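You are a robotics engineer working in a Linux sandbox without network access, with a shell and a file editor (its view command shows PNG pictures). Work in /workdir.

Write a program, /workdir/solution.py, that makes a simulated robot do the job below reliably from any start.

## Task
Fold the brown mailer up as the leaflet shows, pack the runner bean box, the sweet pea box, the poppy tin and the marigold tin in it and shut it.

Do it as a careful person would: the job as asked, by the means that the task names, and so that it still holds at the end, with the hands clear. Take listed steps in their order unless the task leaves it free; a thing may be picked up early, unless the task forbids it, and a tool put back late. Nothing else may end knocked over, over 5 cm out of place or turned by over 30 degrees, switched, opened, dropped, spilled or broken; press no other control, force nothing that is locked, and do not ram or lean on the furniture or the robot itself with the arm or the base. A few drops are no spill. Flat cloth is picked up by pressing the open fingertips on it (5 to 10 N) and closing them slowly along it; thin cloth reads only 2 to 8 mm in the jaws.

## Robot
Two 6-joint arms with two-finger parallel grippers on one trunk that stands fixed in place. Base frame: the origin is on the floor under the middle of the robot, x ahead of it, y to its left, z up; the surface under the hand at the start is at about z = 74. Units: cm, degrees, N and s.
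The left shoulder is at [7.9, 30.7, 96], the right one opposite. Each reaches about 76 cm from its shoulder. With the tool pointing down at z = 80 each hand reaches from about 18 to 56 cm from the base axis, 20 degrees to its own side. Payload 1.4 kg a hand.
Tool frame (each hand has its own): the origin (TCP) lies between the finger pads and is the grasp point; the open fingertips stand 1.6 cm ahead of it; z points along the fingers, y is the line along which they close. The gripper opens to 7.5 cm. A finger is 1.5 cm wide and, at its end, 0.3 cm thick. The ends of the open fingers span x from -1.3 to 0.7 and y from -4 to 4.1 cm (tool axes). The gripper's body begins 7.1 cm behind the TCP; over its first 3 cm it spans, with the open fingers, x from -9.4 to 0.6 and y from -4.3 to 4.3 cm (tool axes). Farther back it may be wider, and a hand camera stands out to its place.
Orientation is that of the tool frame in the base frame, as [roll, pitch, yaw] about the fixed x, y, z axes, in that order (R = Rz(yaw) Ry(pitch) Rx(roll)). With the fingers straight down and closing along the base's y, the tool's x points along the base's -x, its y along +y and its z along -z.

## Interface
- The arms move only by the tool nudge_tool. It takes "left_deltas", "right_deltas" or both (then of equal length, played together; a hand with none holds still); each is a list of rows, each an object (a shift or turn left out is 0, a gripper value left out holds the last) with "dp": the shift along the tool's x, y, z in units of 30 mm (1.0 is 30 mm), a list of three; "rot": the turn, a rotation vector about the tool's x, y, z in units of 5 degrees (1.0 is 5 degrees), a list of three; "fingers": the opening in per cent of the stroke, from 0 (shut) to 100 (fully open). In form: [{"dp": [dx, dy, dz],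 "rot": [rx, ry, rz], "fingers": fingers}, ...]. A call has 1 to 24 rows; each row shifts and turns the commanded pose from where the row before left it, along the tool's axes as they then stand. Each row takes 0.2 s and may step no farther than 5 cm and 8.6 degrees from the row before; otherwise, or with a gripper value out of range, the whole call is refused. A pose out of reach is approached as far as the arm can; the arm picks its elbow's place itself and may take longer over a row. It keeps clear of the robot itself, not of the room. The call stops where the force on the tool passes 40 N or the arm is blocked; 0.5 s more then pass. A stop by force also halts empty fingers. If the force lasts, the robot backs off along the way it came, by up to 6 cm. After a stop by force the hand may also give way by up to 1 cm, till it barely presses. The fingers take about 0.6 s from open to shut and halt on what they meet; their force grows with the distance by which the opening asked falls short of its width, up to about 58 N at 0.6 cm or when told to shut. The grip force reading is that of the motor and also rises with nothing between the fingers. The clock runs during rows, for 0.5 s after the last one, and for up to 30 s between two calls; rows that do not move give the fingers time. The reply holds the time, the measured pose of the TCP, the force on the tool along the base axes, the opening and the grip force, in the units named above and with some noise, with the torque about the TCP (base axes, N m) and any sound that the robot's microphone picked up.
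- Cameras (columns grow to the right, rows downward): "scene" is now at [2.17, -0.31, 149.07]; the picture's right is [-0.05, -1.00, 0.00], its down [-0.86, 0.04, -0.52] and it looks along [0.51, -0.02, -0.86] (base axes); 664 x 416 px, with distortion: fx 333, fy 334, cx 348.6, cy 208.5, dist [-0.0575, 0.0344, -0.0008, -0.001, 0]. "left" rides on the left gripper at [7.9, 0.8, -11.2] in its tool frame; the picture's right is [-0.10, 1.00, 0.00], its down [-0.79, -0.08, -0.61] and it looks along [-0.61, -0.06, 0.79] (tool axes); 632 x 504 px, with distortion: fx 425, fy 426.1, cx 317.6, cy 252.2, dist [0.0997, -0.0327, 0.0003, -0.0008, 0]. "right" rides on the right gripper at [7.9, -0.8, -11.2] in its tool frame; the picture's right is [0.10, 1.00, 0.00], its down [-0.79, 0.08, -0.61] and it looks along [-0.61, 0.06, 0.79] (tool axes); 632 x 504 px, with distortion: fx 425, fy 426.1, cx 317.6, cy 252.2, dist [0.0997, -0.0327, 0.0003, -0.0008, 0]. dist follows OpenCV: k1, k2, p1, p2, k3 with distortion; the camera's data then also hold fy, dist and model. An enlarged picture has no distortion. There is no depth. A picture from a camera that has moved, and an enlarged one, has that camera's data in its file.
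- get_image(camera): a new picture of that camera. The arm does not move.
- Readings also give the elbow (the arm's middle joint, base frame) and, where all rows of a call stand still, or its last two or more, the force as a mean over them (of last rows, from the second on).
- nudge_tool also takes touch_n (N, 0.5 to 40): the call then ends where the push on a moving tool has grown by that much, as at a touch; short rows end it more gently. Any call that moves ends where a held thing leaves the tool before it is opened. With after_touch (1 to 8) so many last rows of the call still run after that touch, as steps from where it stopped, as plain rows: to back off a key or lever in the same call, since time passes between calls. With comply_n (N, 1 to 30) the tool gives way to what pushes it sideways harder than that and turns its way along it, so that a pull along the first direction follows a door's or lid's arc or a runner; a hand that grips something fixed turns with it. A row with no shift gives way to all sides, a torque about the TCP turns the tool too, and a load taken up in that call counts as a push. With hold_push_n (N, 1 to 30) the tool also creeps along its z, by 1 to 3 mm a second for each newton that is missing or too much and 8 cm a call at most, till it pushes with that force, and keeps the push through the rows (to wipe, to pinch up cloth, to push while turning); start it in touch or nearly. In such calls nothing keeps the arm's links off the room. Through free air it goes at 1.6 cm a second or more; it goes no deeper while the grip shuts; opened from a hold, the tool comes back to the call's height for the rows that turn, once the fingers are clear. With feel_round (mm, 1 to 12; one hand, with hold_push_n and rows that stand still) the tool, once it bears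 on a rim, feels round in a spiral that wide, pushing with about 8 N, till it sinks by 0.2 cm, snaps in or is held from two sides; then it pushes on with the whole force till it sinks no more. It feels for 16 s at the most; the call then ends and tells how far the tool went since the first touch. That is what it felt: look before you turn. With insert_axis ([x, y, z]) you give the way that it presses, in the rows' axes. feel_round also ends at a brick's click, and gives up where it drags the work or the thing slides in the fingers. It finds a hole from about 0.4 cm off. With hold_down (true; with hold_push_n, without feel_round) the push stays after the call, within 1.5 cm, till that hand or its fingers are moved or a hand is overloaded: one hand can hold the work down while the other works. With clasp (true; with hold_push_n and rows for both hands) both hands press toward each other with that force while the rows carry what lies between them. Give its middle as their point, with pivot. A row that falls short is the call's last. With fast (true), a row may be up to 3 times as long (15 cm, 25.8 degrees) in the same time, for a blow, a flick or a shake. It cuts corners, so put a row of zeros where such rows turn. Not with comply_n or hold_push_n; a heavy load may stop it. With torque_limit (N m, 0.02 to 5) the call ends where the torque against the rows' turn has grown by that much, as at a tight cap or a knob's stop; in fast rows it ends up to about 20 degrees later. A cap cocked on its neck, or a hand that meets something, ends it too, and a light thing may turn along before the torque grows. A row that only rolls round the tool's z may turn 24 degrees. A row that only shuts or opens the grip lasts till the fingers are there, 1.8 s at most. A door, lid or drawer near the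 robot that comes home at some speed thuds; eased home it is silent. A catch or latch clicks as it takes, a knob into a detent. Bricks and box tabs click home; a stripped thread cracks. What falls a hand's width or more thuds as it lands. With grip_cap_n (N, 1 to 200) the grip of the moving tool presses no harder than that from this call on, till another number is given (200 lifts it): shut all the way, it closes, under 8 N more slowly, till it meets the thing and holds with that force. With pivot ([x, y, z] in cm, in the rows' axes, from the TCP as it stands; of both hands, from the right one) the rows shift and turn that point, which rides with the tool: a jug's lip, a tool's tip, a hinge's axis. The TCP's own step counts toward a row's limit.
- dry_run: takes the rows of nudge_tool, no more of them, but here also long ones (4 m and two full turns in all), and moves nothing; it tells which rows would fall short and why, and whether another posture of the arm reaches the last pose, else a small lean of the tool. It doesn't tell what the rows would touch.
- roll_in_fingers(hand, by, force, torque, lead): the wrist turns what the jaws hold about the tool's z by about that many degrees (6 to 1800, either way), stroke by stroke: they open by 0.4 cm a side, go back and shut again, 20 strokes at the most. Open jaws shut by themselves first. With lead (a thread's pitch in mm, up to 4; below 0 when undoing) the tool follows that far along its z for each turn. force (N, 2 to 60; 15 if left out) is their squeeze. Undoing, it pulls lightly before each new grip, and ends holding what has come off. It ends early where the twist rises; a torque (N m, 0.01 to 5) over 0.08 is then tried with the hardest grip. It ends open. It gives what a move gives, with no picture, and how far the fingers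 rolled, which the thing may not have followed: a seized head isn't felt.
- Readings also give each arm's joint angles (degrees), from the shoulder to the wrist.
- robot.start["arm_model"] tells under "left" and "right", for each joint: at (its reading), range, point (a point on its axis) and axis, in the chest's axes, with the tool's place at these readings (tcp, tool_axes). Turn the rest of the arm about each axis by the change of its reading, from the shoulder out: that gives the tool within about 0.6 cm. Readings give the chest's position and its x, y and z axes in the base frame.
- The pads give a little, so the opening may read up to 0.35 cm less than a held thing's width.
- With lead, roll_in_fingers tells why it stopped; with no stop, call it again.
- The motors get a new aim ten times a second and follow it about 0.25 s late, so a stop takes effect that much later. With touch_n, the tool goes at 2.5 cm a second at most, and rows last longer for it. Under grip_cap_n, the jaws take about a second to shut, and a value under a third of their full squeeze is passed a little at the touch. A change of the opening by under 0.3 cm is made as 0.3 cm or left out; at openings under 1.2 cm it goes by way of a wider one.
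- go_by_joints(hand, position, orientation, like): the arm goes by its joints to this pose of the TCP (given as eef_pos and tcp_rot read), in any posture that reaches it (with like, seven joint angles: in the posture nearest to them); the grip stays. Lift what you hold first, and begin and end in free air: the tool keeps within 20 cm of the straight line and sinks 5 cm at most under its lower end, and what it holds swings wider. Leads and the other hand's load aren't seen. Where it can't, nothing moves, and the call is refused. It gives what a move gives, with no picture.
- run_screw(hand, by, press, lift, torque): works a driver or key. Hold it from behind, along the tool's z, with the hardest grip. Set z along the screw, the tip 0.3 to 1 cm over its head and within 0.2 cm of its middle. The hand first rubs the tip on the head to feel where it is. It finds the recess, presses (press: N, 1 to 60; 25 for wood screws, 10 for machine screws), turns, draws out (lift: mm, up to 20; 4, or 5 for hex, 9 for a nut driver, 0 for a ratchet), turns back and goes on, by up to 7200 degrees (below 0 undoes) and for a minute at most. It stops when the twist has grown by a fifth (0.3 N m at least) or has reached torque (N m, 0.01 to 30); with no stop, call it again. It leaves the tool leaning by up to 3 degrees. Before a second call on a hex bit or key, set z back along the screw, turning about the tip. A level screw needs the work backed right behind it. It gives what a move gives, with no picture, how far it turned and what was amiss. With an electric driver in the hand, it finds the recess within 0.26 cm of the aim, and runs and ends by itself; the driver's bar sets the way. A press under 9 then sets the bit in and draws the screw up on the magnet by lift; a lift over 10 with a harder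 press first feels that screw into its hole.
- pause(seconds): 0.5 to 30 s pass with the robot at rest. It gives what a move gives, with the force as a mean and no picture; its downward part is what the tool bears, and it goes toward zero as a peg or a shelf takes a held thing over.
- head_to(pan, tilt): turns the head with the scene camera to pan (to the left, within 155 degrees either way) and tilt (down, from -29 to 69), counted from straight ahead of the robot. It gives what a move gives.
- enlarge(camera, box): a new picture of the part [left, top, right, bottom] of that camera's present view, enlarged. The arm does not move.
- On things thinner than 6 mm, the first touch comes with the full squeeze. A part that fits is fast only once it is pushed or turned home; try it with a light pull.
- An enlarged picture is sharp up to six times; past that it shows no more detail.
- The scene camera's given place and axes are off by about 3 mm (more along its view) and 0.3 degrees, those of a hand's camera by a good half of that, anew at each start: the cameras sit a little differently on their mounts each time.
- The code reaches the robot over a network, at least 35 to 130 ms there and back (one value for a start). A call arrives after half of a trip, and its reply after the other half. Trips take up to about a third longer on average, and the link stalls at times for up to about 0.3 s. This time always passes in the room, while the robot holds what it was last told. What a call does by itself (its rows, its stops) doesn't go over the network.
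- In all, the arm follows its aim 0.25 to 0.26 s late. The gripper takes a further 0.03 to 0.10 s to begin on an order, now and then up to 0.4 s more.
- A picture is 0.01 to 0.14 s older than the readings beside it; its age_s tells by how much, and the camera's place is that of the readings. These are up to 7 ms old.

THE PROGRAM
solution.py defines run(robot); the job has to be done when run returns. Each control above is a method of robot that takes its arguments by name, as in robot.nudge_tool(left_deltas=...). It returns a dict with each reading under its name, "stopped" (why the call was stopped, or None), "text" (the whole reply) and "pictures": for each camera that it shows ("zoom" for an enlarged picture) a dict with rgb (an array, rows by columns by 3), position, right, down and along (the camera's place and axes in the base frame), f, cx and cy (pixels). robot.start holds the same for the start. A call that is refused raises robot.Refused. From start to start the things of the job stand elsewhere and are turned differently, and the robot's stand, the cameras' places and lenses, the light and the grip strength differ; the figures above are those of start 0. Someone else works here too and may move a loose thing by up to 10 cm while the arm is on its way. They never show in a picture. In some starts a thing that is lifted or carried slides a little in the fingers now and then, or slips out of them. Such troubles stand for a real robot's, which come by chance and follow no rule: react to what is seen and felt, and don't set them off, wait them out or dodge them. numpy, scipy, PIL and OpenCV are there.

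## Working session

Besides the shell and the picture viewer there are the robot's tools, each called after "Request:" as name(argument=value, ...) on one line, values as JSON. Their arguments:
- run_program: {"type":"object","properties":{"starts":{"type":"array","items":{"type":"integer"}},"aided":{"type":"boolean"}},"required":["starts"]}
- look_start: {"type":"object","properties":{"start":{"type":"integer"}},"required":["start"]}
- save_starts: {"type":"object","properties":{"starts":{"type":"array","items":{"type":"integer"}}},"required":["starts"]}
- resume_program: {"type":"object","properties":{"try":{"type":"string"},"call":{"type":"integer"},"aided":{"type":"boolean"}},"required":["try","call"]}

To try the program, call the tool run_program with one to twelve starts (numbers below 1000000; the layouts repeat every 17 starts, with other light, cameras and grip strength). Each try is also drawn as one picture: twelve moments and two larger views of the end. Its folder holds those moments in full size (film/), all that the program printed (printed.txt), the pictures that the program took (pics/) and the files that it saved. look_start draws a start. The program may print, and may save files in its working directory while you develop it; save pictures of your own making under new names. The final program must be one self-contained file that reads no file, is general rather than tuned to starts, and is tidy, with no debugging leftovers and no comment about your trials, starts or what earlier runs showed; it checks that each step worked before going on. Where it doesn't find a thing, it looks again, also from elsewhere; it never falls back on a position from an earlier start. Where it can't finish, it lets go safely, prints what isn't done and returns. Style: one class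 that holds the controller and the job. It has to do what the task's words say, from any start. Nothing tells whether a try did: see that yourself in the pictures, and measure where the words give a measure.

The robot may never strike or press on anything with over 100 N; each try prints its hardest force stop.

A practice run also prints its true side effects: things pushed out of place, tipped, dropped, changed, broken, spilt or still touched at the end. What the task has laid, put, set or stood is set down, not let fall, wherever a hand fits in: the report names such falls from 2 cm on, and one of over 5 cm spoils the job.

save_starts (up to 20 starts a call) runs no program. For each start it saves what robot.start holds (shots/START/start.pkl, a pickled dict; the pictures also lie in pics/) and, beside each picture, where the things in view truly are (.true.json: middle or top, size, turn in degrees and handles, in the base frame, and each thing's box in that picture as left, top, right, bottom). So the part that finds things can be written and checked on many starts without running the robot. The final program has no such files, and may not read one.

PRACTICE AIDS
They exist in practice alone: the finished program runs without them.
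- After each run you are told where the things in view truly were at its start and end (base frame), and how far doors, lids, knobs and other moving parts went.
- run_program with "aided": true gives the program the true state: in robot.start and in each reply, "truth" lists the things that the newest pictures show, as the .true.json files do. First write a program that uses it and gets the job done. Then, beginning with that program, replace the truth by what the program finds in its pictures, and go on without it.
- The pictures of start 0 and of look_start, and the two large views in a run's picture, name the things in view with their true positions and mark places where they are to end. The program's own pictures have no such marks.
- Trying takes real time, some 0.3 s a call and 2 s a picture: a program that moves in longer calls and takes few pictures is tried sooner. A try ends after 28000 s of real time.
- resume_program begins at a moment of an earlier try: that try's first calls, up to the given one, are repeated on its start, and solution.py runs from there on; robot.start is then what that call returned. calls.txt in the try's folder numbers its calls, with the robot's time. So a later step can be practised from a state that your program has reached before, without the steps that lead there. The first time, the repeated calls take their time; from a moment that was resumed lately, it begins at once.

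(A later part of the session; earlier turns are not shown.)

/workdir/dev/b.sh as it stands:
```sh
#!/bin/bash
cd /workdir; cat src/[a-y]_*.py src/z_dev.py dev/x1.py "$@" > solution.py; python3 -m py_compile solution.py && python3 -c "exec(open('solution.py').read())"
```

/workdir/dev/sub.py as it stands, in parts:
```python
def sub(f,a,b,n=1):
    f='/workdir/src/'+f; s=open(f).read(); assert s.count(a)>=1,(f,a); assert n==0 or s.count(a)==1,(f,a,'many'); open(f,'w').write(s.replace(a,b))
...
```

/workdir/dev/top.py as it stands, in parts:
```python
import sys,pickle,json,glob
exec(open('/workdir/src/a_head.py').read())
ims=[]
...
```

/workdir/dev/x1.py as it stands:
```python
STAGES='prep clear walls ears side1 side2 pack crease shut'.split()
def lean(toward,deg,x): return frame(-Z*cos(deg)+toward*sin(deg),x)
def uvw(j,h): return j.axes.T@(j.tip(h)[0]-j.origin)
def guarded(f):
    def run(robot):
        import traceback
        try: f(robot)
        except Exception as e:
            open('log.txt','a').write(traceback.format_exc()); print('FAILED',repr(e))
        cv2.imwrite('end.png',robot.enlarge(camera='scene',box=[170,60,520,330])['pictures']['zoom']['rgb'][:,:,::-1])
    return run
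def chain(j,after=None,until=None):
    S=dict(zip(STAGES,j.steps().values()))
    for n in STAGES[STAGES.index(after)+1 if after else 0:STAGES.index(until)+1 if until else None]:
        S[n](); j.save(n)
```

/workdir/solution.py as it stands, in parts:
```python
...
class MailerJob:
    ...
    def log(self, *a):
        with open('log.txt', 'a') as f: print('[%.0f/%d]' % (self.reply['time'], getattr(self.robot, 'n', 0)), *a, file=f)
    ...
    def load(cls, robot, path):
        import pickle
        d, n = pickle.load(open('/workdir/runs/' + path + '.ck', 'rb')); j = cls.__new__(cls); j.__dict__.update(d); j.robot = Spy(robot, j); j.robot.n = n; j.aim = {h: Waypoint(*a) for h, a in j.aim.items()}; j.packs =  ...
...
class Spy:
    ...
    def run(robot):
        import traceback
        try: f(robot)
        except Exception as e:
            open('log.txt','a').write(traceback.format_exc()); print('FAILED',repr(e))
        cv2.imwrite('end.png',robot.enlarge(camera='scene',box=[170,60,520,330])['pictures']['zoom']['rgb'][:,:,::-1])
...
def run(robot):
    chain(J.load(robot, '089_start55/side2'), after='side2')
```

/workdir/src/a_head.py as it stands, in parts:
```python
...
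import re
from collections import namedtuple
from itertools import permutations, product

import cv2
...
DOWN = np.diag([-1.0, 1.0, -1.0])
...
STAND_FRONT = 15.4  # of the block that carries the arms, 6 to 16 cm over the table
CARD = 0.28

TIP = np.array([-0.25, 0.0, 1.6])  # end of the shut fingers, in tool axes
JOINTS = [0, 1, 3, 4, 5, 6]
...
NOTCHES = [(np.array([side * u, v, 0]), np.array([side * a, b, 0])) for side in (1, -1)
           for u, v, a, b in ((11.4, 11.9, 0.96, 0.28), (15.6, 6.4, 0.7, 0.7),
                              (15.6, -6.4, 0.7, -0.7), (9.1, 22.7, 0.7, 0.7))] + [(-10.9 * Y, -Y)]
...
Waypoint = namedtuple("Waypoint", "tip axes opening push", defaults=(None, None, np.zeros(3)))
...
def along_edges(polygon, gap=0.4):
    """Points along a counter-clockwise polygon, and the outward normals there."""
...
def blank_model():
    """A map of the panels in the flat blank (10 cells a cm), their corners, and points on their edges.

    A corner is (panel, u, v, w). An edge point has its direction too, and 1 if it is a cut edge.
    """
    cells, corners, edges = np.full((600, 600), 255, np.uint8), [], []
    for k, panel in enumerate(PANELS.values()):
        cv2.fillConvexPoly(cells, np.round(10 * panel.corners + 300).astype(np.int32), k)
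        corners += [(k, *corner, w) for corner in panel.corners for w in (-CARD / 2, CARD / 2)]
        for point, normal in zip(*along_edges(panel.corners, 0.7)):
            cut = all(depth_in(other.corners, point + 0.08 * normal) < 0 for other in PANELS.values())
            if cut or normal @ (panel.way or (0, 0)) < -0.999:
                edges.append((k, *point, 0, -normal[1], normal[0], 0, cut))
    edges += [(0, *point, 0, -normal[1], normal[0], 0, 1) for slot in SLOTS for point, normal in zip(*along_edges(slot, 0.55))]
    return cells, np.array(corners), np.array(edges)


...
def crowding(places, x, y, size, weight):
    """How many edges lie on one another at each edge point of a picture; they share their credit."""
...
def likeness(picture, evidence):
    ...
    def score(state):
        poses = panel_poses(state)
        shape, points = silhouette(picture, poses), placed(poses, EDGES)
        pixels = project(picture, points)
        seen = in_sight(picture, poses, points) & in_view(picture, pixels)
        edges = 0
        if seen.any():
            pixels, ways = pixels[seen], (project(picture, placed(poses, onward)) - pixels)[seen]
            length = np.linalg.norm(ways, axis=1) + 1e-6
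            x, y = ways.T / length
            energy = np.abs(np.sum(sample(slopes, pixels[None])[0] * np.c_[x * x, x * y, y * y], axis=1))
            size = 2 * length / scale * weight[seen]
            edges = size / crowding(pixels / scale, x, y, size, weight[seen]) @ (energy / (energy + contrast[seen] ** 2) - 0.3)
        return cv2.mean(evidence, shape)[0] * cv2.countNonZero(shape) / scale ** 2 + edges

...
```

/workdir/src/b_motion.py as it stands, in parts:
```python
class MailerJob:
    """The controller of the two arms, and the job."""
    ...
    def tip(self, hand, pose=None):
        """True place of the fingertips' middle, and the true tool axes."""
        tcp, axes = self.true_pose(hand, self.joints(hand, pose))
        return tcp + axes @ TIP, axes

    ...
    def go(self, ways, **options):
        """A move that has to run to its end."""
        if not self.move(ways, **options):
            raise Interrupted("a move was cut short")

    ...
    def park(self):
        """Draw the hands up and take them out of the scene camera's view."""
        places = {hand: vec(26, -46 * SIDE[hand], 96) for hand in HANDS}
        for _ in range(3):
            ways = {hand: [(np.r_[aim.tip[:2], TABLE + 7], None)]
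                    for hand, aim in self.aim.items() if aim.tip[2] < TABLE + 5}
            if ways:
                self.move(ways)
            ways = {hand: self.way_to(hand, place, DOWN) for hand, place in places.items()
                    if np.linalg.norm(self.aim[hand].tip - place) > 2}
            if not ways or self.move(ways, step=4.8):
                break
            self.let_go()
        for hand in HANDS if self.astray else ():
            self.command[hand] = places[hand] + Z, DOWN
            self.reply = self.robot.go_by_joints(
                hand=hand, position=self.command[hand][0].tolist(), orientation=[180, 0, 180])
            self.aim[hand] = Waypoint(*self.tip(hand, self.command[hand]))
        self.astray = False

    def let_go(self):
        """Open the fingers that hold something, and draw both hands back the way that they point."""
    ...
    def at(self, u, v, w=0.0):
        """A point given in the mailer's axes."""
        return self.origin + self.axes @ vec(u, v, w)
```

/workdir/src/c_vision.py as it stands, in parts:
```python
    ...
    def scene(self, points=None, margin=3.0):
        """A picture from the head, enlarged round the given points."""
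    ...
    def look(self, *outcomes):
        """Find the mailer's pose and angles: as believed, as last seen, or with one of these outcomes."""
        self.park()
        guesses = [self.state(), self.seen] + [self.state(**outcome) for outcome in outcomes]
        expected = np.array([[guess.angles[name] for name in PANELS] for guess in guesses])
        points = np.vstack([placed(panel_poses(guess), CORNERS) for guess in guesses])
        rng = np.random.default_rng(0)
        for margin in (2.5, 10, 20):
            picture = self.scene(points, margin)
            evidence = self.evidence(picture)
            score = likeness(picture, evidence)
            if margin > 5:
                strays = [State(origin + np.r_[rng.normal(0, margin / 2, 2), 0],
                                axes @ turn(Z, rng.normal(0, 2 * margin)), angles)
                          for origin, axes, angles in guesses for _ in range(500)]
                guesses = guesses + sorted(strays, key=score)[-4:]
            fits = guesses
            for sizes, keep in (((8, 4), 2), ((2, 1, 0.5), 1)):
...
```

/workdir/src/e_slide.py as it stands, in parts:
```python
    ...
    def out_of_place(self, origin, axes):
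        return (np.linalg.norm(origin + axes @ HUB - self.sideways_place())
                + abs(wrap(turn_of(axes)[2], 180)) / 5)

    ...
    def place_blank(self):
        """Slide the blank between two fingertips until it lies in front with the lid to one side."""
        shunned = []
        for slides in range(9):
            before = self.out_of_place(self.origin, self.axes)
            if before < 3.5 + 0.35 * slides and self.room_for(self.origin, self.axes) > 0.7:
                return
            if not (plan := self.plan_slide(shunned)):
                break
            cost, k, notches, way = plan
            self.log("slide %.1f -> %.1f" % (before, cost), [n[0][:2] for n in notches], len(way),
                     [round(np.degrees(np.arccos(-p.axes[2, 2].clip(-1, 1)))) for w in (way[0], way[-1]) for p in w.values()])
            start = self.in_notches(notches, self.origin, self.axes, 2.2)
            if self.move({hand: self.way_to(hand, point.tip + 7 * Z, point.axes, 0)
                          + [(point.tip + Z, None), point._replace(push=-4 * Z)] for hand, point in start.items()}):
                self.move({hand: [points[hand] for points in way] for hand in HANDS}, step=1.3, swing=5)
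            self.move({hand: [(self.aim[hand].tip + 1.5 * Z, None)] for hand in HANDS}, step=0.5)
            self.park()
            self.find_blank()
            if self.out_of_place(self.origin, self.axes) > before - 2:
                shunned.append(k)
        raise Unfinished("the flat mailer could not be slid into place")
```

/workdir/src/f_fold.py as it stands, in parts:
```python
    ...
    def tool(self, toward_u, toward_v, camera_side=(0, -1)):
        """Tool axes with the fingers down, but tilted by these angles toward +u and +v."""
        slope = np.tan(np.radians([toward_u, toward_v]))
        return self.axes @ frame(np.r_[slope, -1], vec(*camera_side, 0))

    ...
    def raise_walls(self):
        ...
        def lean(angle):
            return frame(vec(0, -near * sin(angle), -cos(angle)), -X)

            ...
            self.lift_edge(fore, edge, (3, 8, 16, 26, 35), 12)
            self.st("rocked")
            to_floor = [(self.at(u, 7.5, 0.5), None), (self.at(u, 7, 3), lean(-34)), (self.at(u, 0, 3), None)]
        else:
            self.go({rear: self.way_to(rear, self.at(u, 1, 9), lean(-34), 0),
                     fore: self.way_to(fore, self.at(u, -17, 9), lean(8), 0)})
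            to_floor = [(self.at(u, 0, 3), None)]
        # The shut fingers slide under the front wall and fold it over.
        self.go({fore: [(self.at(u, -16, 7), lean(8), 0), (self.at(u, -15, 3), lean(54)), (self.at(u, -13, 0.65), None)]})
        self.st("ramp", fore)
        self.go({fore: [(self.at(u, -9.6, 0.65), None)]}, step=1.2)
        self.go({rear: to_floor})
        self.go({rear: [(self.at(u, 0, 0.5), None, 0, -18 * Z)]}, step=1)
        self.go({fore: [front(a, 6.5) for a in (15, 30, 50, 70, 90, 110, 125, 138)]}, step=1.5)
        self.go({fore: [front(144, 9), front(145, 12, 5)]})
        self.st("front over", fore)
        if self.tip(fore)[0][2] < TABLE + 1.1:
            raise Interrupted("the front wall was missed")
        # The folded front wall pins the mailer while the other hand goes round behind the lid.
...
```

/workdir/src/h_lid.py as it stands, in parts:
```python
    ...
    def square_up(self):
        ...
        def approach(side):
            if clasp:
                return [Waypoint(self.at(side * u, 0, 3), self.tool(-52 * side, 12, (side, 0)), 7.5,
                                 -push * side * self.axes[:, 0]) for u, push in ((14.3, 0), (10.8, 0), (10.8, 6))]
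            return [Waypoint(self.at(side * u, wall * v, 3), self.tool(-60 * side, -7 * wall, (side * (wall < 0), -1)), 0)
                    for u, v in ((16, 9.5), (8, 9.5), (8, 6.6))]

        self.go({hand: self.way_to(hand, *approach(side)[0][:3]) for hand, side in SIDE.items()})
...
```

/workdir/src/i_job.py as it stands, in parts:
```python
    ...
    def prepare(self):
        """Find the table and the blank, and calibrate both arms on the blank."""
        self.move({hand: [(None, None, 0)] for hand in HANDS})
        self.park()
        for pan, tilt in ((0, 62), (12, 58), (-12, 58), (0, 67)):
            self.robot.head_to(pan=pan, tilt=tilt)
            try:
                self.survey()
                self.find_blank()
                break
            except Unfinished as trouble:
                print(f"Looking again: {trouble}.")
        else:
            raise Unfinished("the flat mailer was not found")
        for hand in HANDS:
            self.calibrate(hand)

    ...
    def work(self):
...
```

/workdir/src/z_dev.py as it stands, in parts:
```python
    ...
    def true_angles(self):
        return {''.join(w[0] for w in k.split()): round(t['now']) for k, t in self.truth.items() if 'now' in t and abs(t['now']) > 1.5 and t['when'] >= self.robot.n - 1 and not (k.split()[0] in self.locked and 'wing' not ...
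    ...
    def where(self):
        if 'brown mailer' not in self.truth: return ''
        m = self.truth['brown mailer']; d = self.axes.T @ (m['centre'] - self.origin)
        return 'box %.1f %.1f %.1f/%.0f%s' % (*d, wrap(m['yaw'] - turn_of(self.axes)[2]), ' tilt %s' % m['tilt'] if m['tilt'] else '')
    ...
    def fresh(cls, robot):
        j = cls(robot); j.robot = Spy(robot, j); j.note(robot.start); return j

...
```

```bash
cd /workdir; cat > /tmp/ed.py <<'E'
exec(open('/workdir/dev/sub.py').read())
sub('src/a_head.py','''from collections import namedtuple
''','''from collections import namedtuple
from contextlib import suppress
''')
sub('src/a_head.py','''CARD = 0.28

''','''CARD = 0.28  # thickness
HEAD_VIEWS = [dict(pan=pan, tilt=tilt) for pan, tilt in ((0, 62), (12, 58), (-12, 58), (0, 67))]

''')
sub('src/a_head.py','''    edges += [(0, *point, 0, -normal[1], normal[0], 0, 1) for slot in SLOTS for point, normal in zip(*along_edges(slot, 0.55))]
''','''    edges += [(0, *point, 0, -normal[1], normal[0], 0, 1)
              for slot in SLOTS for point, normal in zip(*along_edges(slot, 0.55))]
''')
sub('src/a_head.py','''            edges = size / crowding(pixels / scale, x, y, size, weight[seen]) @ (energy / (energy + contrast[seen] ** 2) - 0.3)
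''','''            credit = energy / (energy + contrast[seen] ** 2) - 0.3
            edges = size / crowding(pixels / scale, x, y, size, weight[seen]) @ credit
''')
sub('src/b_motion.py','''            self.command[hand] = places[hand] + Z, DOWN
            self.reply = self.robot.go_by_joints(
                hand=hand, position=self.command[hand][0].tolist(), orientation=[180, 0, 180])
            self.aim[hand] = Waypoint(*self.tip(hand, self.command[hand]))
''','''            with suppress(self.robot.Refused):
                self.reply = self.robot.go_by_joints(
                    hand=hand, position=(places[hand] + Z).tolist(), orientation=[180, 0, 180])
                self.command[hand] = places[hand] + Z, DOWN
                self.aim[hand] = Waypoint(*self.tip(hand, self.command[hand]))
''')
sub('src/c_vision.py','''        for margin in (2.5, 10, 20):
            picture = self.scene(points, margin)
''','''        for margin, head in ((2.5, None), (10, None), (20, None), (10, HEAD_VIEWS[1]), (10, HEAD_VIEWS[2])):
            if head:
                self.robot.head_to(**head)
                self.scene()
            picture = self.scene(points, margin)
''')
sub('src/e_slide.py','''            cost, k, notches, way = plan
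            self.log("slide %.1f -> %.1f" % (before, cost),''','''            _, k, notches, way = plan
            self.log("slide %.1f -> %.1f" % (before, plan[0]),''')
sub('src/f_fold.py','''        self.go({fore: [(self.at(u, -16, 7), lean(8), 0), (self.at(u, -15, 3), lean(54)), (self.at(u, -13, 0.65), None)]})
''','''        self.go({fore: [(self.at(u, -16, 7), lean(8), 0), (self.at(u, -15, 3), lean(54)),
                        (self.at(u, -13, 0.65), None)]})
''')
sub('src/h_lid.py','''            return [Waypoint(self.at(side * u, wall * v, 3), self.tool(-60 * side, -7 * wall, (side * (wall < 0), -1)), 0)
                    for u, v in ((16, 9.5), (8, 9.5), (8, 6.6))]
''','''            axes = self.tool(-60 * side, -7 * wall, (side * (wall < 0), -1))
            return [Waypoint(self.at(side * u, wall * v, 3), axes, 0) for u, v in ((16, 9.5), (8, 9.5), (8, 6.6))]
''')
sub('src/i_job.py','''        for pan, tilt in ((0, 62), (12, 58), (-12, 58), (0, 67)):
            self.robot.head_to(pan=pan, tilt=tilt)
''','''        for head in HEAD_VIEWS:
            self.robot.head_to(**head)
''')
sub('src/i_job.py','''                self.let_go()
                self.park()
                return
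''','''                with suppress(self.robot.Refused):
                    self.let_go()
                    self.park()
                return
''')
E
cat dev/sub.py; python3 /tmp/ed.py
cat > dev/final.py <<'E'
"""build the final solution.py: src without the development lines"""
import ast,glob,sys,re
text=''.join(open(f).read() for f in sorted(glob.glob('/workdir/src/[a-y]_*.py')))
drop=set()
for n in ast.walk(ast.parse(text)):
    if isinstance(n,ast.Expr) and isinstance(n.value,ast.Call) and isinstance(n.value.func,ast.Attribute) and getattr(n.value.func.value,'id','')=='self':
        a=n.value.func.attr
        if a in('log','st','sl','trace') or a.startswith('dev_'): drop|=set(range(n.lineno,n.end_lineno+1))
text=''.join(l for k,l in enumerate(text.splitlines(True),1) if k not in drop).rstrip()+'\n\n\ndef run(robot):\n    MailerJob(robot).work()\n'
out=sys.argv[1] if len(sys.argv)>1 else '/workdir/solution.py'
open(out,'w').write(text); tree=ast.parse(text); g={}; exec(compile(text,out,'exec'),g)
names=[n for n in ast.walk(tree)]
used={n.id for n in names if isinstance(n,ast.Name) and isinstance(n.ctx,ast.Load)}|{n.attr for n in names if isinstance(n,ast.Attribute) and isinstance(n.ctx,ast.Load)}
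print('unused globals/methods',[k for k in list(g)+list(vars(g['MailerJob'])) if k not in used and not k.startswith('__')])
attrs={n.attr for n in names if isinstance(n,ast.Attribute) and getattr(n.value,'id','')=='self' and isinstance(n.ctx,ast.Store)}
print('unused attrs',attrs-used,'unknown attrs',{n.attr for n in names if isinstance(n,ast.Attribute) and getattr(n.value,'id','')=='self'}-attrs-set(vars(g['MailerJob'])))
for f in names:
    if isinstance(f,ast.FunctionDef):
        st={n.id for n in ast.walk(f) if isinstance(n,ast.Name) and isinstance(n.ctx,ast.Store)}|{a.arg for a in f.args.args}
        ld={n.id for n in ast.walk(f) if isinstance(n,ast.Name) and isinstance(n.ctx,ast.Load)}
        if st-ld-{'_','self'}: print('unused in',f.name,st-ld-{'_','self'})
print(len(text.splitlines()),'lines; long:',[k for k,l in enumerate(text.splitlines(),1) if len(l)>120])
E
python3 dev/final.py /tmp/final.py
```

```text
def sub(f,a,b,n=1):
    f='/workdir/src/'+f; s=open(f).read(); assert s.count(a)>=1,(f,a); assert n==0 or s.count(a)==1,(f,a,'many'); open(f,'w').write(s.replace(a,b))
def between(f,a,b,new):
    f='/workdir/src/'+f; s=open(f).read(); i=s.index(a); k=s.index(b,i) if b else len(s); open(f,'w').write(s[:i]+new+s[k:])
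unused globals/methods ['run']
unused attrs set() unknown attrs set()
unused in place_blank {'cost'}
1882 lines; long: [258, 327, 1350, 1661]Traceback (most recent call last):
  File "/tmp/ed.py", line 2, in <module>
    sub('src/a_head.py','''from collections import namedtuple
    ~~~^^^^^^^^^^^^^^^^^^^^^^^^^^^^^^^^^^^^^^^^^^^^^^^^^^^^^^
    ''','''from collections import namedtuple
    ^^^^^^^^^^^^^^^^^^^^^^^^^^^^^^^^^^^^^^^^^
    from contextlib import suppress
    ^^^^^^^^^^^^^^^^^^^^^^^^^^^^^^^
    ''')
    ^^^^
  File "<string>", line 2, in sub
FileNotFoundError: [Errno 2] No such file or directory: '/workdir/src/src/a_head.py'
```

```bash
cd /workdir; sed -i "s#sub('src/#sub('#" /tmp/ed.py; python3 /tmp/ed.py && python3 dev/final.py /tmp/final.py
cat > /tmp/q.py <<'E'
import sys; sys.argv=sys.argv[:1]
exec(open('/workdir/dev/rand.py').read())
import glob,json
for k in range(17):
    f=glob.glob('/workdir/shots/%d/pics/*scene*.true.json'%k)
    t=json.load(open(f[0])); t=t if isinstance(t,list) else t.get('things',t)
    m=[x for x in t if x['name']=='brown mailer'][0]; print(k,m['centre'],m['yaw'])
E
python3 /tmp/q.py; grep -h " slide " runs/089*/log.txt runs/088*/log.txt
```

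```text
unused globals/methods ['run']
unused attrs set() unknown attrs set()
1892 lines; long: []
0 [55.4, -15.8, 74.1] 89.0
1 [47.0, 2.0, 74.1] 14.0
2 [32.7, -10.1, 74.1] -87.0
3 [42.8, -4.8, 74.1] 15.0
4 [41.8, 10.0, 74.1] -134.0
5 [44.4, 10.1, 74.1] -32.0
6 [46.3, -3.5, 74.1] -104.0
7 [46.2, -4.8, 74.1] -161.0
8 [39.4, -6.9, 74.1] -82.0
9 [31.3, -0.2, 74.1] -99.0
10 [45.4, 3.2, 74.1] 100.0
11 [55.2, -15.1, 74.1] 109.0
12 [40.6, 2.8, 74.1] -98.0
13 [27.0, 11.5, 74.1] -123.0
14 [41.6, -19.6, 74.1] 13.0
15 [40.2, 15.1, 74.1] 88.0
16 [41.5, 8.9, 74.1] 59.0
[154/112] slide 5.1 -> 0.9 [array([ 9.1, 22.7]), array([-11.4,  11.9])] 8 [0, 0, 0, 15]
[173/120] slide 5.1 -> 0.9 [array([11.4, 11.9]), array([-15.6,  -6.4])] 9 [15, 0, 15, 28]
[128/98] slide 16.6 -> 0.3 [array([-15.6,  -6.4]), array([11.4, 11.9])] 9 [0, 0, 15, 0]
[128/98] slide 20.5 -> 0.9 [array([-11.4,  11.9]), array([15.6, -6.4])] 9 [0, 28, 0, 28]
[129/99] slide 25.2 -> 0.9 [array([-15.6,  -6.4]), array([11.4, 11.9])] 9 [0, 15, 28, 0]
[155/107] slide 4.5 -> 0.9 [array([-15.6,  -6.4]), array([ 9.1, 22.7])] 9 [15, 0, 28, 0]
[82/68] slide 23.9 -> 0.3 [array([-11.4,  11.9]), array([15.6, -6.4])] 9 [15, 0, 0, 15]
[144/113] slide 27.5 -> 0.3 [array([11.4, 11.9]), array([-9.1, 22.7])] 9 [15, 0, 15, 15]
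[172/122] slide 4.8 -> 0.3 [array([11.4, 11.9]), array([-9.1, 22.7])] 9 [0, 15, 15, 15]
[190/130] slide 4.8 -> 2.5 [array([15.6, -6.4]), array([-9.1, 22.7])] 9 [0, 15, 0, 0]
[115/98] slide 16.1 -> 0.3 [array([-11.4,  11.9]), array([ 9.1, 22.7])] 9 [0, 0, 15, 15]
[167/134] slide 13.1 -> 0.3 [array([ 9.1, 22.7]), array([-11.4,  11.9])] 9 [0, 0, 0, 15]
[187/141] slide 7.9 -> 0.3 [array([ 9.1, 22.7]), array([-11.4,  11.9])] 9 [15, 0, 0, 15]
[208/149] slide 5.3 -> 0.3 [array([ 9.1, 22.7]), array([-11.4,  11.9])] 9 [0, 0, 0, 15]
[228/157] slide 4.9 -> 0.3 [array([-11.4,  11.9]), array([15.6, -6.4])] 9 [0, 15, 0, 15]
[105/80] slide 29.8 -> 0.9 [array([11.4, 11.9]), array([-15.6,  -6.4])] 9 [0, 15, 15, 28]
[130/89] slide 4.6 -> 0.9 [array([15.6,  6.4]), array([-15.6,  -6.4])] 9 [15, 15, 28, 15]
[150/118] slide 20.4 -> 1.9 [array([15.6, -6.4]), array([-15.6,   6.4])] 9 [15, 0, 15, 40]
[178/127] slide 12.9 -> 0.9 [array([15.6, -6.4]), array([-11.4,  11.9])] 9 [0, 0, 28, 15]
[127/90] slide 34.4 -> 0.3 [array([ 9.1, 22.7]), array([-11.4,  11.9])] 9 [0, 0, 0, 15]
[102/83] slide 5.9 -> 1.7 [array([ 9.1, 22.7]), array([-11.4,  11.9])] 8 [0, 0, 0, 28]
[121/91] slide 5.7 -> 2.8 [array([ 9.1, 22.7]), array([-15.6,  -6.4])] 9 [0, 0, 0, 0]
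[125/95] slide 23.3 -> 0.9 [array([-15.6,  -6.4]), array([11.4, 11.9])] 9 [15, 0, 28, 0]
[148/104] slide 6.1 -> 0.9 [array([-15.6,  -6.4]), array([11.4, 11.9])] 9 [0, 15, 28, 0]
[167/112] slide 4.3 -> 0.9 [array([-15.6,  -6.4]), array([ 9.1, 22.7])] 9 [15, 0, 28, 0]
[152/118] slide 14.8 -> 0.9 [array([-15.6,  -6.4]), array([11.4, 11.9])] 9 [28, 0, 28, 0]
[144/112] slide 16.9 -> 0.3 [array([-15.6,  -6.4]), array([11.4, 11.9])] 9 [15, 0, 15, 0]
[152/113] slide 17.9 -> 2.5 [array([15.6, -6.4]), array([-11.4,  11.9])] 8 [0, 0, 15, 15]
[175/122] slide 4.3 -> 2.0 [array([15.6, -6.4]), array([-11.4,  11.9])] 7 [15, 15, 28, 15]
[168/129] slide 20.9 -> 0.9 [array([-15.6,  -6.4]), array([11.4, 11.9])] 9 [0, 15, 28, 0]
[193/138] slide 5.2 -> 0.9 [array([-15.6,  -6.4]), array([ 9.1, 22.7])] 9 [15, 0, 28, 0]
[116/98] slide 15.8 -> 0.3 [array([-11.4,  11.9]), array([ 9.1, 22.7])] 9 [0, 0, 15, 15]
```

```bash
cd /workdir; cat > dev/e37.py <<'E'
@guarded
def run(robot):
    j=MailerJob.fresh(robot); chain(j,until='clear')
    others=[k for k,(a,b) in enumerate(permutations(range(len(NOTCHES)),2)) if 8 not in (a,b)]
    plain=j.plan_slide
    j.plan_slide=lambda sh: plain(sh+others*3)
    j.place_blank(); j.log('END',j.out_of_place(j.origin,j.axes),j.where(),j.true_angles())
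E
dev/b.sh dev/e37.py
```

```text
(no output)
```

Request:
run_program(starts=[1,14,7], aided=true)

```text
start 1: the program ran to its end; ended at 130 s after 93 calls; force stops 0; side effects: none; picture: runs/092_start1/film.png
truly, at the start (base frame, cm): brown mailer middle [47.0, 2.0, 74.1], turned 14.0 degrees; runner bean box middle [57.6, 47.5, 75.0], turned 133.0 degrees; brown mailer inside top [46.9, 2.4, 74.3], turned 14.0 degrees; sweet pea box middle [44.0, 52.1, 74.9], turned -102.0 degrees; poppy tin middle [45.6, -21.2, 74.8], turned 118.0 degrees; marigold tin middle [64.3, -13.4, 74.8], turned -31.0 degrees; brown mailer left lid wing middle [32.2, 16.0, 74.1], turned to 0.0 degrees (shut 90.0, open 0.0); brown mailer left back ear middle [33.1, 7.3, 74.1], turned to 0.0 degrees (shut 90.0, open 0.0); brown mailer lid middle [43.0, 18.5, 74.1], turned to -0.0 degrees (shut 90.0, open 0.0); brown mailer tuck flap middle [41.1, 26.3, 74.1], turned to -0.0 degrees (shut 90.0, open 0.0); brown mailer back wall middle [45.0, 10.3, 74.1], turned to -0.0 degrees (shut 90.0, open 0.0); brown mailer left outer wall middle [34.3, -1.0, 74.1], turned to -0.0 degrees (shut 90.0, open 0.0); brown mailer left wall top middle [31.2, -1.8, 74.1], turned to -0.0 degrees (shut 90.0, open 0.0); brown mailer left inner wall middle [28.1, -2.5, 74.1], turned to -0.0 degrees (shut 90.0, open 0.0); brown mailer right lid wing middle [53.8, 21.1, 74.1], turned to 0.0 degrees (shut 90.0, open 0.0); brown mailer left front ear middle [37.1, -9.0, 74.1], turned to -0.0 degrees (shut 90.0, open 0.0)
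truly, at the end (base frame, cm): brown mailer middle [42.4, 1.2, 74.2], turned 2.0 degrees; runner bean box middle [57.6, 47.5, 75.0], turned 133.0 degrees; brown mailer inside top [42.4, 1.6, 74.3], turned 2.0 degrees; sweet pea box middle [44.0, 52.1, 74.9], turned -102.0 degrees; poppy tin middle [38.1, -39.0, 74.8], turned 164.0 degrees; marigold tin middle [51.9, -36.9, 74.8], turned -9.0 degrees; brown mailer tuck flap middle [41.3, 26.2, 74.2], turned to 0.0 degrees (shut 90.0, open 0.0); brown mailer left lid wing middle [30.6, 17.8, 74.2], turned to 0.0 degrees (shut 90.0, open 0.0); brown mailer lid middle [41.7, 18.2, 74.2], turned to 0.0 degrees (shut 90.0, open 0.0); brown mailer left back ear middle [29.8, 9.1, 74.2], turned to 0.0 degrees (shut 90.0, open 0.0); brown mailer right lid wing middle [52.7, 18.7, 74.2], turned to 0.0 degrees (shut 90.0, open 0.0)
truly, parts that move: brown mailer left lid wing turns from 90 (shut) to 0 (open) degrees: 0 at the start, 0 to 0 on the way, 0 at the end; brown mailer left back ear turns from 90 (shut) to 0 (open) degrees: 0 at the start, 0 to 0 on the way, 0 at the end; brown mailer lid turns from 90 (shut) to 0 (open) degrees: -0 at the start, -0 to -0 on the way, 0 at the end; brown mailer tuck flap turns from 90 (shut) to 0 (open) degrees: -0 at the start, -0 to -0 on the way, 0 at the end; brown mailer back wall turns from 90 (shut) to 0 (open) degrees: -0 at the start, -0 to -0 on the way, -0 at the end; brown mailer left outer wall turns from 90 (shut) to 0 (open) degrees: -0 at the start, -0 to -0 on the way, -0 at the end; brown mailer left wall top turns from 90 (shut) to 0 (open) degrees: -0 at the start, -0 to -0 on the way, -0 at the end; brown mailer left inner wall turns from 90 (shut) to 0 (open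) degrees: -0 at the start, -0 to -0 on the way, -0 at the end

start 14: the program ran to its end; ended at 146 s after 108 calls; force stops 0; side effects: none; picture: runs/092_start14/film.png
truly, at the start (base frame, cm): brown mailer middle [41.6, -19.6, 74.1], turned 13.0 degrees; runner bean box middle [59.2, 8.7, 75.0], turned -46.0 degrees; brown mailer inside top [41.5, -19.2, 74.3], turned 13.0 degrees; sweet pea box middle [47.4, 26.3, 74.9], turned 68.0 degrees; poppy tin middle [43.5, -49.5, 74.8], turned 111.0 degrees; marigold tin middle [37.0, -38.8, 74.8], turned -14.0 degrees; brown mailer left front ear middle [31.5, -30.5, 74.1], turned to -0.0 degrees (shut 90.0, open 0.0); brown mailer left outer wall middle [28.9, -22.5, 74.1], turned to -0.0 degrees (shut 90.0, open 0.0); brown mailer left wall top middle [25.8, -23.2, 74.1], turned to -0.0 degrees (shut 90.0, open 0.0); brown mailer front wall middle [43.5, -27.9, 74.1], turned to 0.0 degrees (shut 90.0, open 0.0); brown mailer left inner wall middle [22.7, -23.9, 74.1], turned to -0.0 degrees (shut 90.0, open 0.0); brown mailer left back ear middle [27.8, -14.1, 74.1], turned to 0.0 degrees (shut 90.0, open 0.0); brown mailer back wall middle [39.7, -11.3, 74.1], turned to -0.0 degrees (shut 90.0, open 0.0); brown mailer right front ear middle [55.4, -25.2, 74.1], turned to -0.0 degrees (shut 90.0, open 0.0); brown mailer left lid wing middle [27.1, -5.4, 74.1], turned to 0.0 degrees (shut 90.0, open 0.0); brown mailer right outer wall middle [54.3, -16.8, 74.1], turned to -0.0 degrees (shut 90.0, open 0.0)
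truly, at the end (base frame, cm): brown mailer middle [38.5, -10.2, 74.2], turned 2.0 degrees; runner bean box middle [53.7, 42.7, 75.0], turned 15.0 degrees; brown mailer inside top [38.5, -9.8, 74.3], turned 2.0 degrees; sweet pea box middle [40.2, 39.1, 74.9], turned 15.0 degrees; poppy tin middle [43.5, -49.5, 74.8], turned 111.0 degrees; marigold tin middle [30.0, -54.4, 74.8], turned -76.0 degrees; brown mailer left front ear middle [26.5, -19.0, 74.2], turned to 0.0 degrees (shut 90.0, open 0.0); brown mailer front wall middle [38.8, -18.7, 74.2], turned to -0.0 degrees (shut 90.0, open 0.0); brown mailer tuck flap middle [37.6, 14.8, 74.2], turned to 0.0 degrees (shut 90.0, open 0.0); drain plate middle [39.0, 76.5, 74.9], turned -90.0 degrees; brown mailer left outer wall middle [25.5, -10.6, 74.2], turned to -0.0 degrees (shut 90.0, open 0.0); brown mailer left wall top middle [22.3, -10.7, 74.1], turned to -0.0 degrees (shut 90.0, open 0.0); brown mailer left inner wall middle [19.1, -10.9, 74.1], turned to -0.0 degrees (shut 90.0, open 0.0); brown mailer right front ear middle [51.0, -18.2, 74.2], turned to 0.0 degrees (shut 90.0, open 0.0)
truly, parts that move: brown mailer left front ear turns from 90 (shut) to 0 (open) degrees: -0 at the start, -0 to -0 on the way, 0 at the end; brown mailer left outer wall turns from 90 (shut) to 0 (open) degrees: -0 at the start, -0 to -0 on the way, -0 at the end; brown mailer left wall top turns from 90 (shut) to 0 (open) degrees: -0 at the start, -0 to -0 on the way, -0 at the end; brown mailer front wall turns from 90 (shut) to 0 (open) degrees: 0 at the start, 0 to 0 on the way, -0 at the end; brown mailer left inner wall turns from 90 (shut) to 0 (open) degrees: -0 at the start, -0 to -0 on the way, -0 at the end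; brown mailer left back ear turns from 90 (shut) to 0 (open) degrees: 0 at the start, 0 to 0 on the way, 0 at the end; brown mailer back wall turns from 90 (shut) to 0 (open) degrees: -0 at the start, -0 to -0 on the way, -0 at the end; brown mailer right front ear turns from 90 (shut) to 0 (open) degrees: -0 at the start, -0 to -0 on the way, 0 at the end

start 7: the program ran to its end; ended at 190 s after 130 calls; force stops 0; side effects: none; picture: runs/092_start7/film.png
truly, at the start (base frame, cm): brown mailer middle [46.2, -4.8, 74.1], turned -161.0 degrees; runner bean box middle [40.8, 14.5, 75.0], turned 20.0 degrees; brown mailer inside top [46.3, -5.2, 74.3], turned -161.0 degrees; sweet pea box middle [44.5, 27.7, 74.9], turned 178.0 degrees; poppy tin middle [39.0, -46.4, 74.8], turned 137.0 degrees; marigold tin middle [35.0, -33.7, 74.8], turned -121.0 degrees; brown mailer right back ear middle [37.3, -16.7, 74.1], turned to 0.0 degrees (shut 90.0, open 0.0); brown mailer right lid wing middle [41.2, -24.5, 74.1], turned to 0.0 degrees (shut 90.0, open 0.0); brown mailer right front ear middle [31.9, -0.8, 74.1], turned to -0.0 degrees (shut 90.0, open 0.0); brown mailer right inner wall middle [27.8, -11.1, 74.1], turned to 0.0 degrees (shut 90.0, open 0.0); brown mailer right wall top middle [30.8, -10.1, 74.1], turned to 0.0 degrees (shut 90.0, open 0.0); brown mailer right outer wall middle [33.9, -9.0, 74.1], turned to -0.0 degrees (shut 90.0, open 0.0); brown mailer front wall middle [43.4, 3.2, 74.1], turned to 0.0 degrees (shut 90.0, open 0.0); brown mailer lid middle [51.6, -20.9, 74.1], turned to -0.0 degrees (shut 90.0, open 0.0); brown mailer back wall middle [48.9, -12.9, 74.1], turned to -0.0 degrees (shut 90.0,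 open 0.0); brown mailer tuck flap middle [54.2, -28.5, 74.1], turned to -0.0 degrees (shut 90.0, open 0.0)
truly, at the end (base frame, cm): brown mailer middle [41.9, 0.2, 74.2], turned -178.0 degrees; runner bean box middle [53.9, 40.8, 75.0], turned 14.0 degrees; brown mailer inside top [41.9, -0.2, 74.3], turned -178.0 degrees; sweet pea box middle [40.0, 38.7, 74.9], turned -165.0 degrees; poppy tin middle [39.0, -46.4, 74.8], turned 137.0 degrees; marigold tin middle [49.4, -54.8, 74.8], turned 151.0 degrees; brown mailer tuck flap middle [42.7, -24.7, 74.2], turned to 0.0 degrees (shut 90.0, open 0.0); brown mailer right lid wing middle [31.4, -17.1, 74.2], turned to 0.0 degrees (shut 90.0, open 0.0); drain plate middle [39.0, 76.5, 74.9], turned -90.0 degrees; brown mailer lid middle [42.4, -16.7, 74.2], turned to -0.0 degrees (shut 90.0, open 0.0); brown mailer right back ear middle [29.9, -8.6, 74.2], turned to 0.0 degrees (shut 90.0, open 0.0); brown mailer right front ear middle [29.4, 8.3, 74.2], turned to 0.0 degrees (shut 90.0, open 0.0)
truly, parts that move: brown mailer right back ear turns from 90 (shut) to 0 (open) degrees: 0 at the start, 0 to 0 on the way, 0 at the end; brown mailer right lid wing turns from 90 (shut) to 0 (open) degrees: 0 at the start, 0 to 0.7 on the way, 0 at the end; brown mailer right front ear turns from 90 (shut) to 0 (open) degrees: -0 at the start, -0 to -0 on the way, 0 at the end; brown mailer right inner wall turns from 90 (shut) to 0 (open) degrees: 0 at the start, 0 to 0 on the way, 0 at the end; brown mailer right wall top turns from 90 (shut) to 0 (open) degrees: 0 at the start, 0 to 0 on the way, 0 at the end; brown mailer right outer wall turns from 90 (shut) to 0 (open) degrees: -0 at the start, -0 to -0 on the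 way, -0 at the end; brown mailer front wall turns from 90 (shut) to 0 (open) degrees: 0 at the start, 0 to 0 on the way, -0 at the end; brown mailer lid turns from 90 (shut) to 0 (open) degrees: -0 at the start, -0 to -0 on the way, -0 at the end
```

```bash
cd /workdir; grep -E "slide|END|!!|Trace|route" runs/092*/log.txt
```

```text
runs/092_start1/log.txt:[110/84] slide 6.6 -> 0.3 [array([ 9.1, 22.7]), array([ -0. , -10.9])] 9 [0, 15, 0, 0]
runs/092_start1/log.txt:[129/92] END 1.188561577263144 box 0.2 -0.0 0.2/-0 {}
runs/092_start14/log.txt:[125/99] slide 13.1 -> 0.0 [array([ 9.1, 22.7]), array([ -0. , -10.9])] 9 [0, 0, 0, 0]
runs/092_start14/log.txt:[146/107] END 1.4674452480797027 box 0.1 -0.1 0.2/0 {}
runs/092_start7/log.txt:[117/86] !! ['stopped in row 3 (left hand): the held thing left the tool; the commanded pose is now the measured one']
runs/092_start7/log.txt:[153/115] slide 14.7 -> 0.0 [array([ -0. , -10.9]), array([ 9.1, 22.7])] 9 [0, 0, 0, 0]
runs/092_start7/log.txt:[172/122] slide 4.3 -> 0.0 [array([ -0. , -10.9]), array([ 9.1, 22.7])] 9 [0, 0, 0, 0]
runs/092_start7/log.txt:[190/129] END 3.7799984199029333 box 0.1 0.4 0.2/-0 {}
```

```bash
cd /workdir; python3 dev/final.py; cp -r src bak/src_093; cp solution.py bak/final_093.py
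```

```text
unused globals/methods ['run']
unused attrs set() unknown attrs set()
1892 lines; long: []
```

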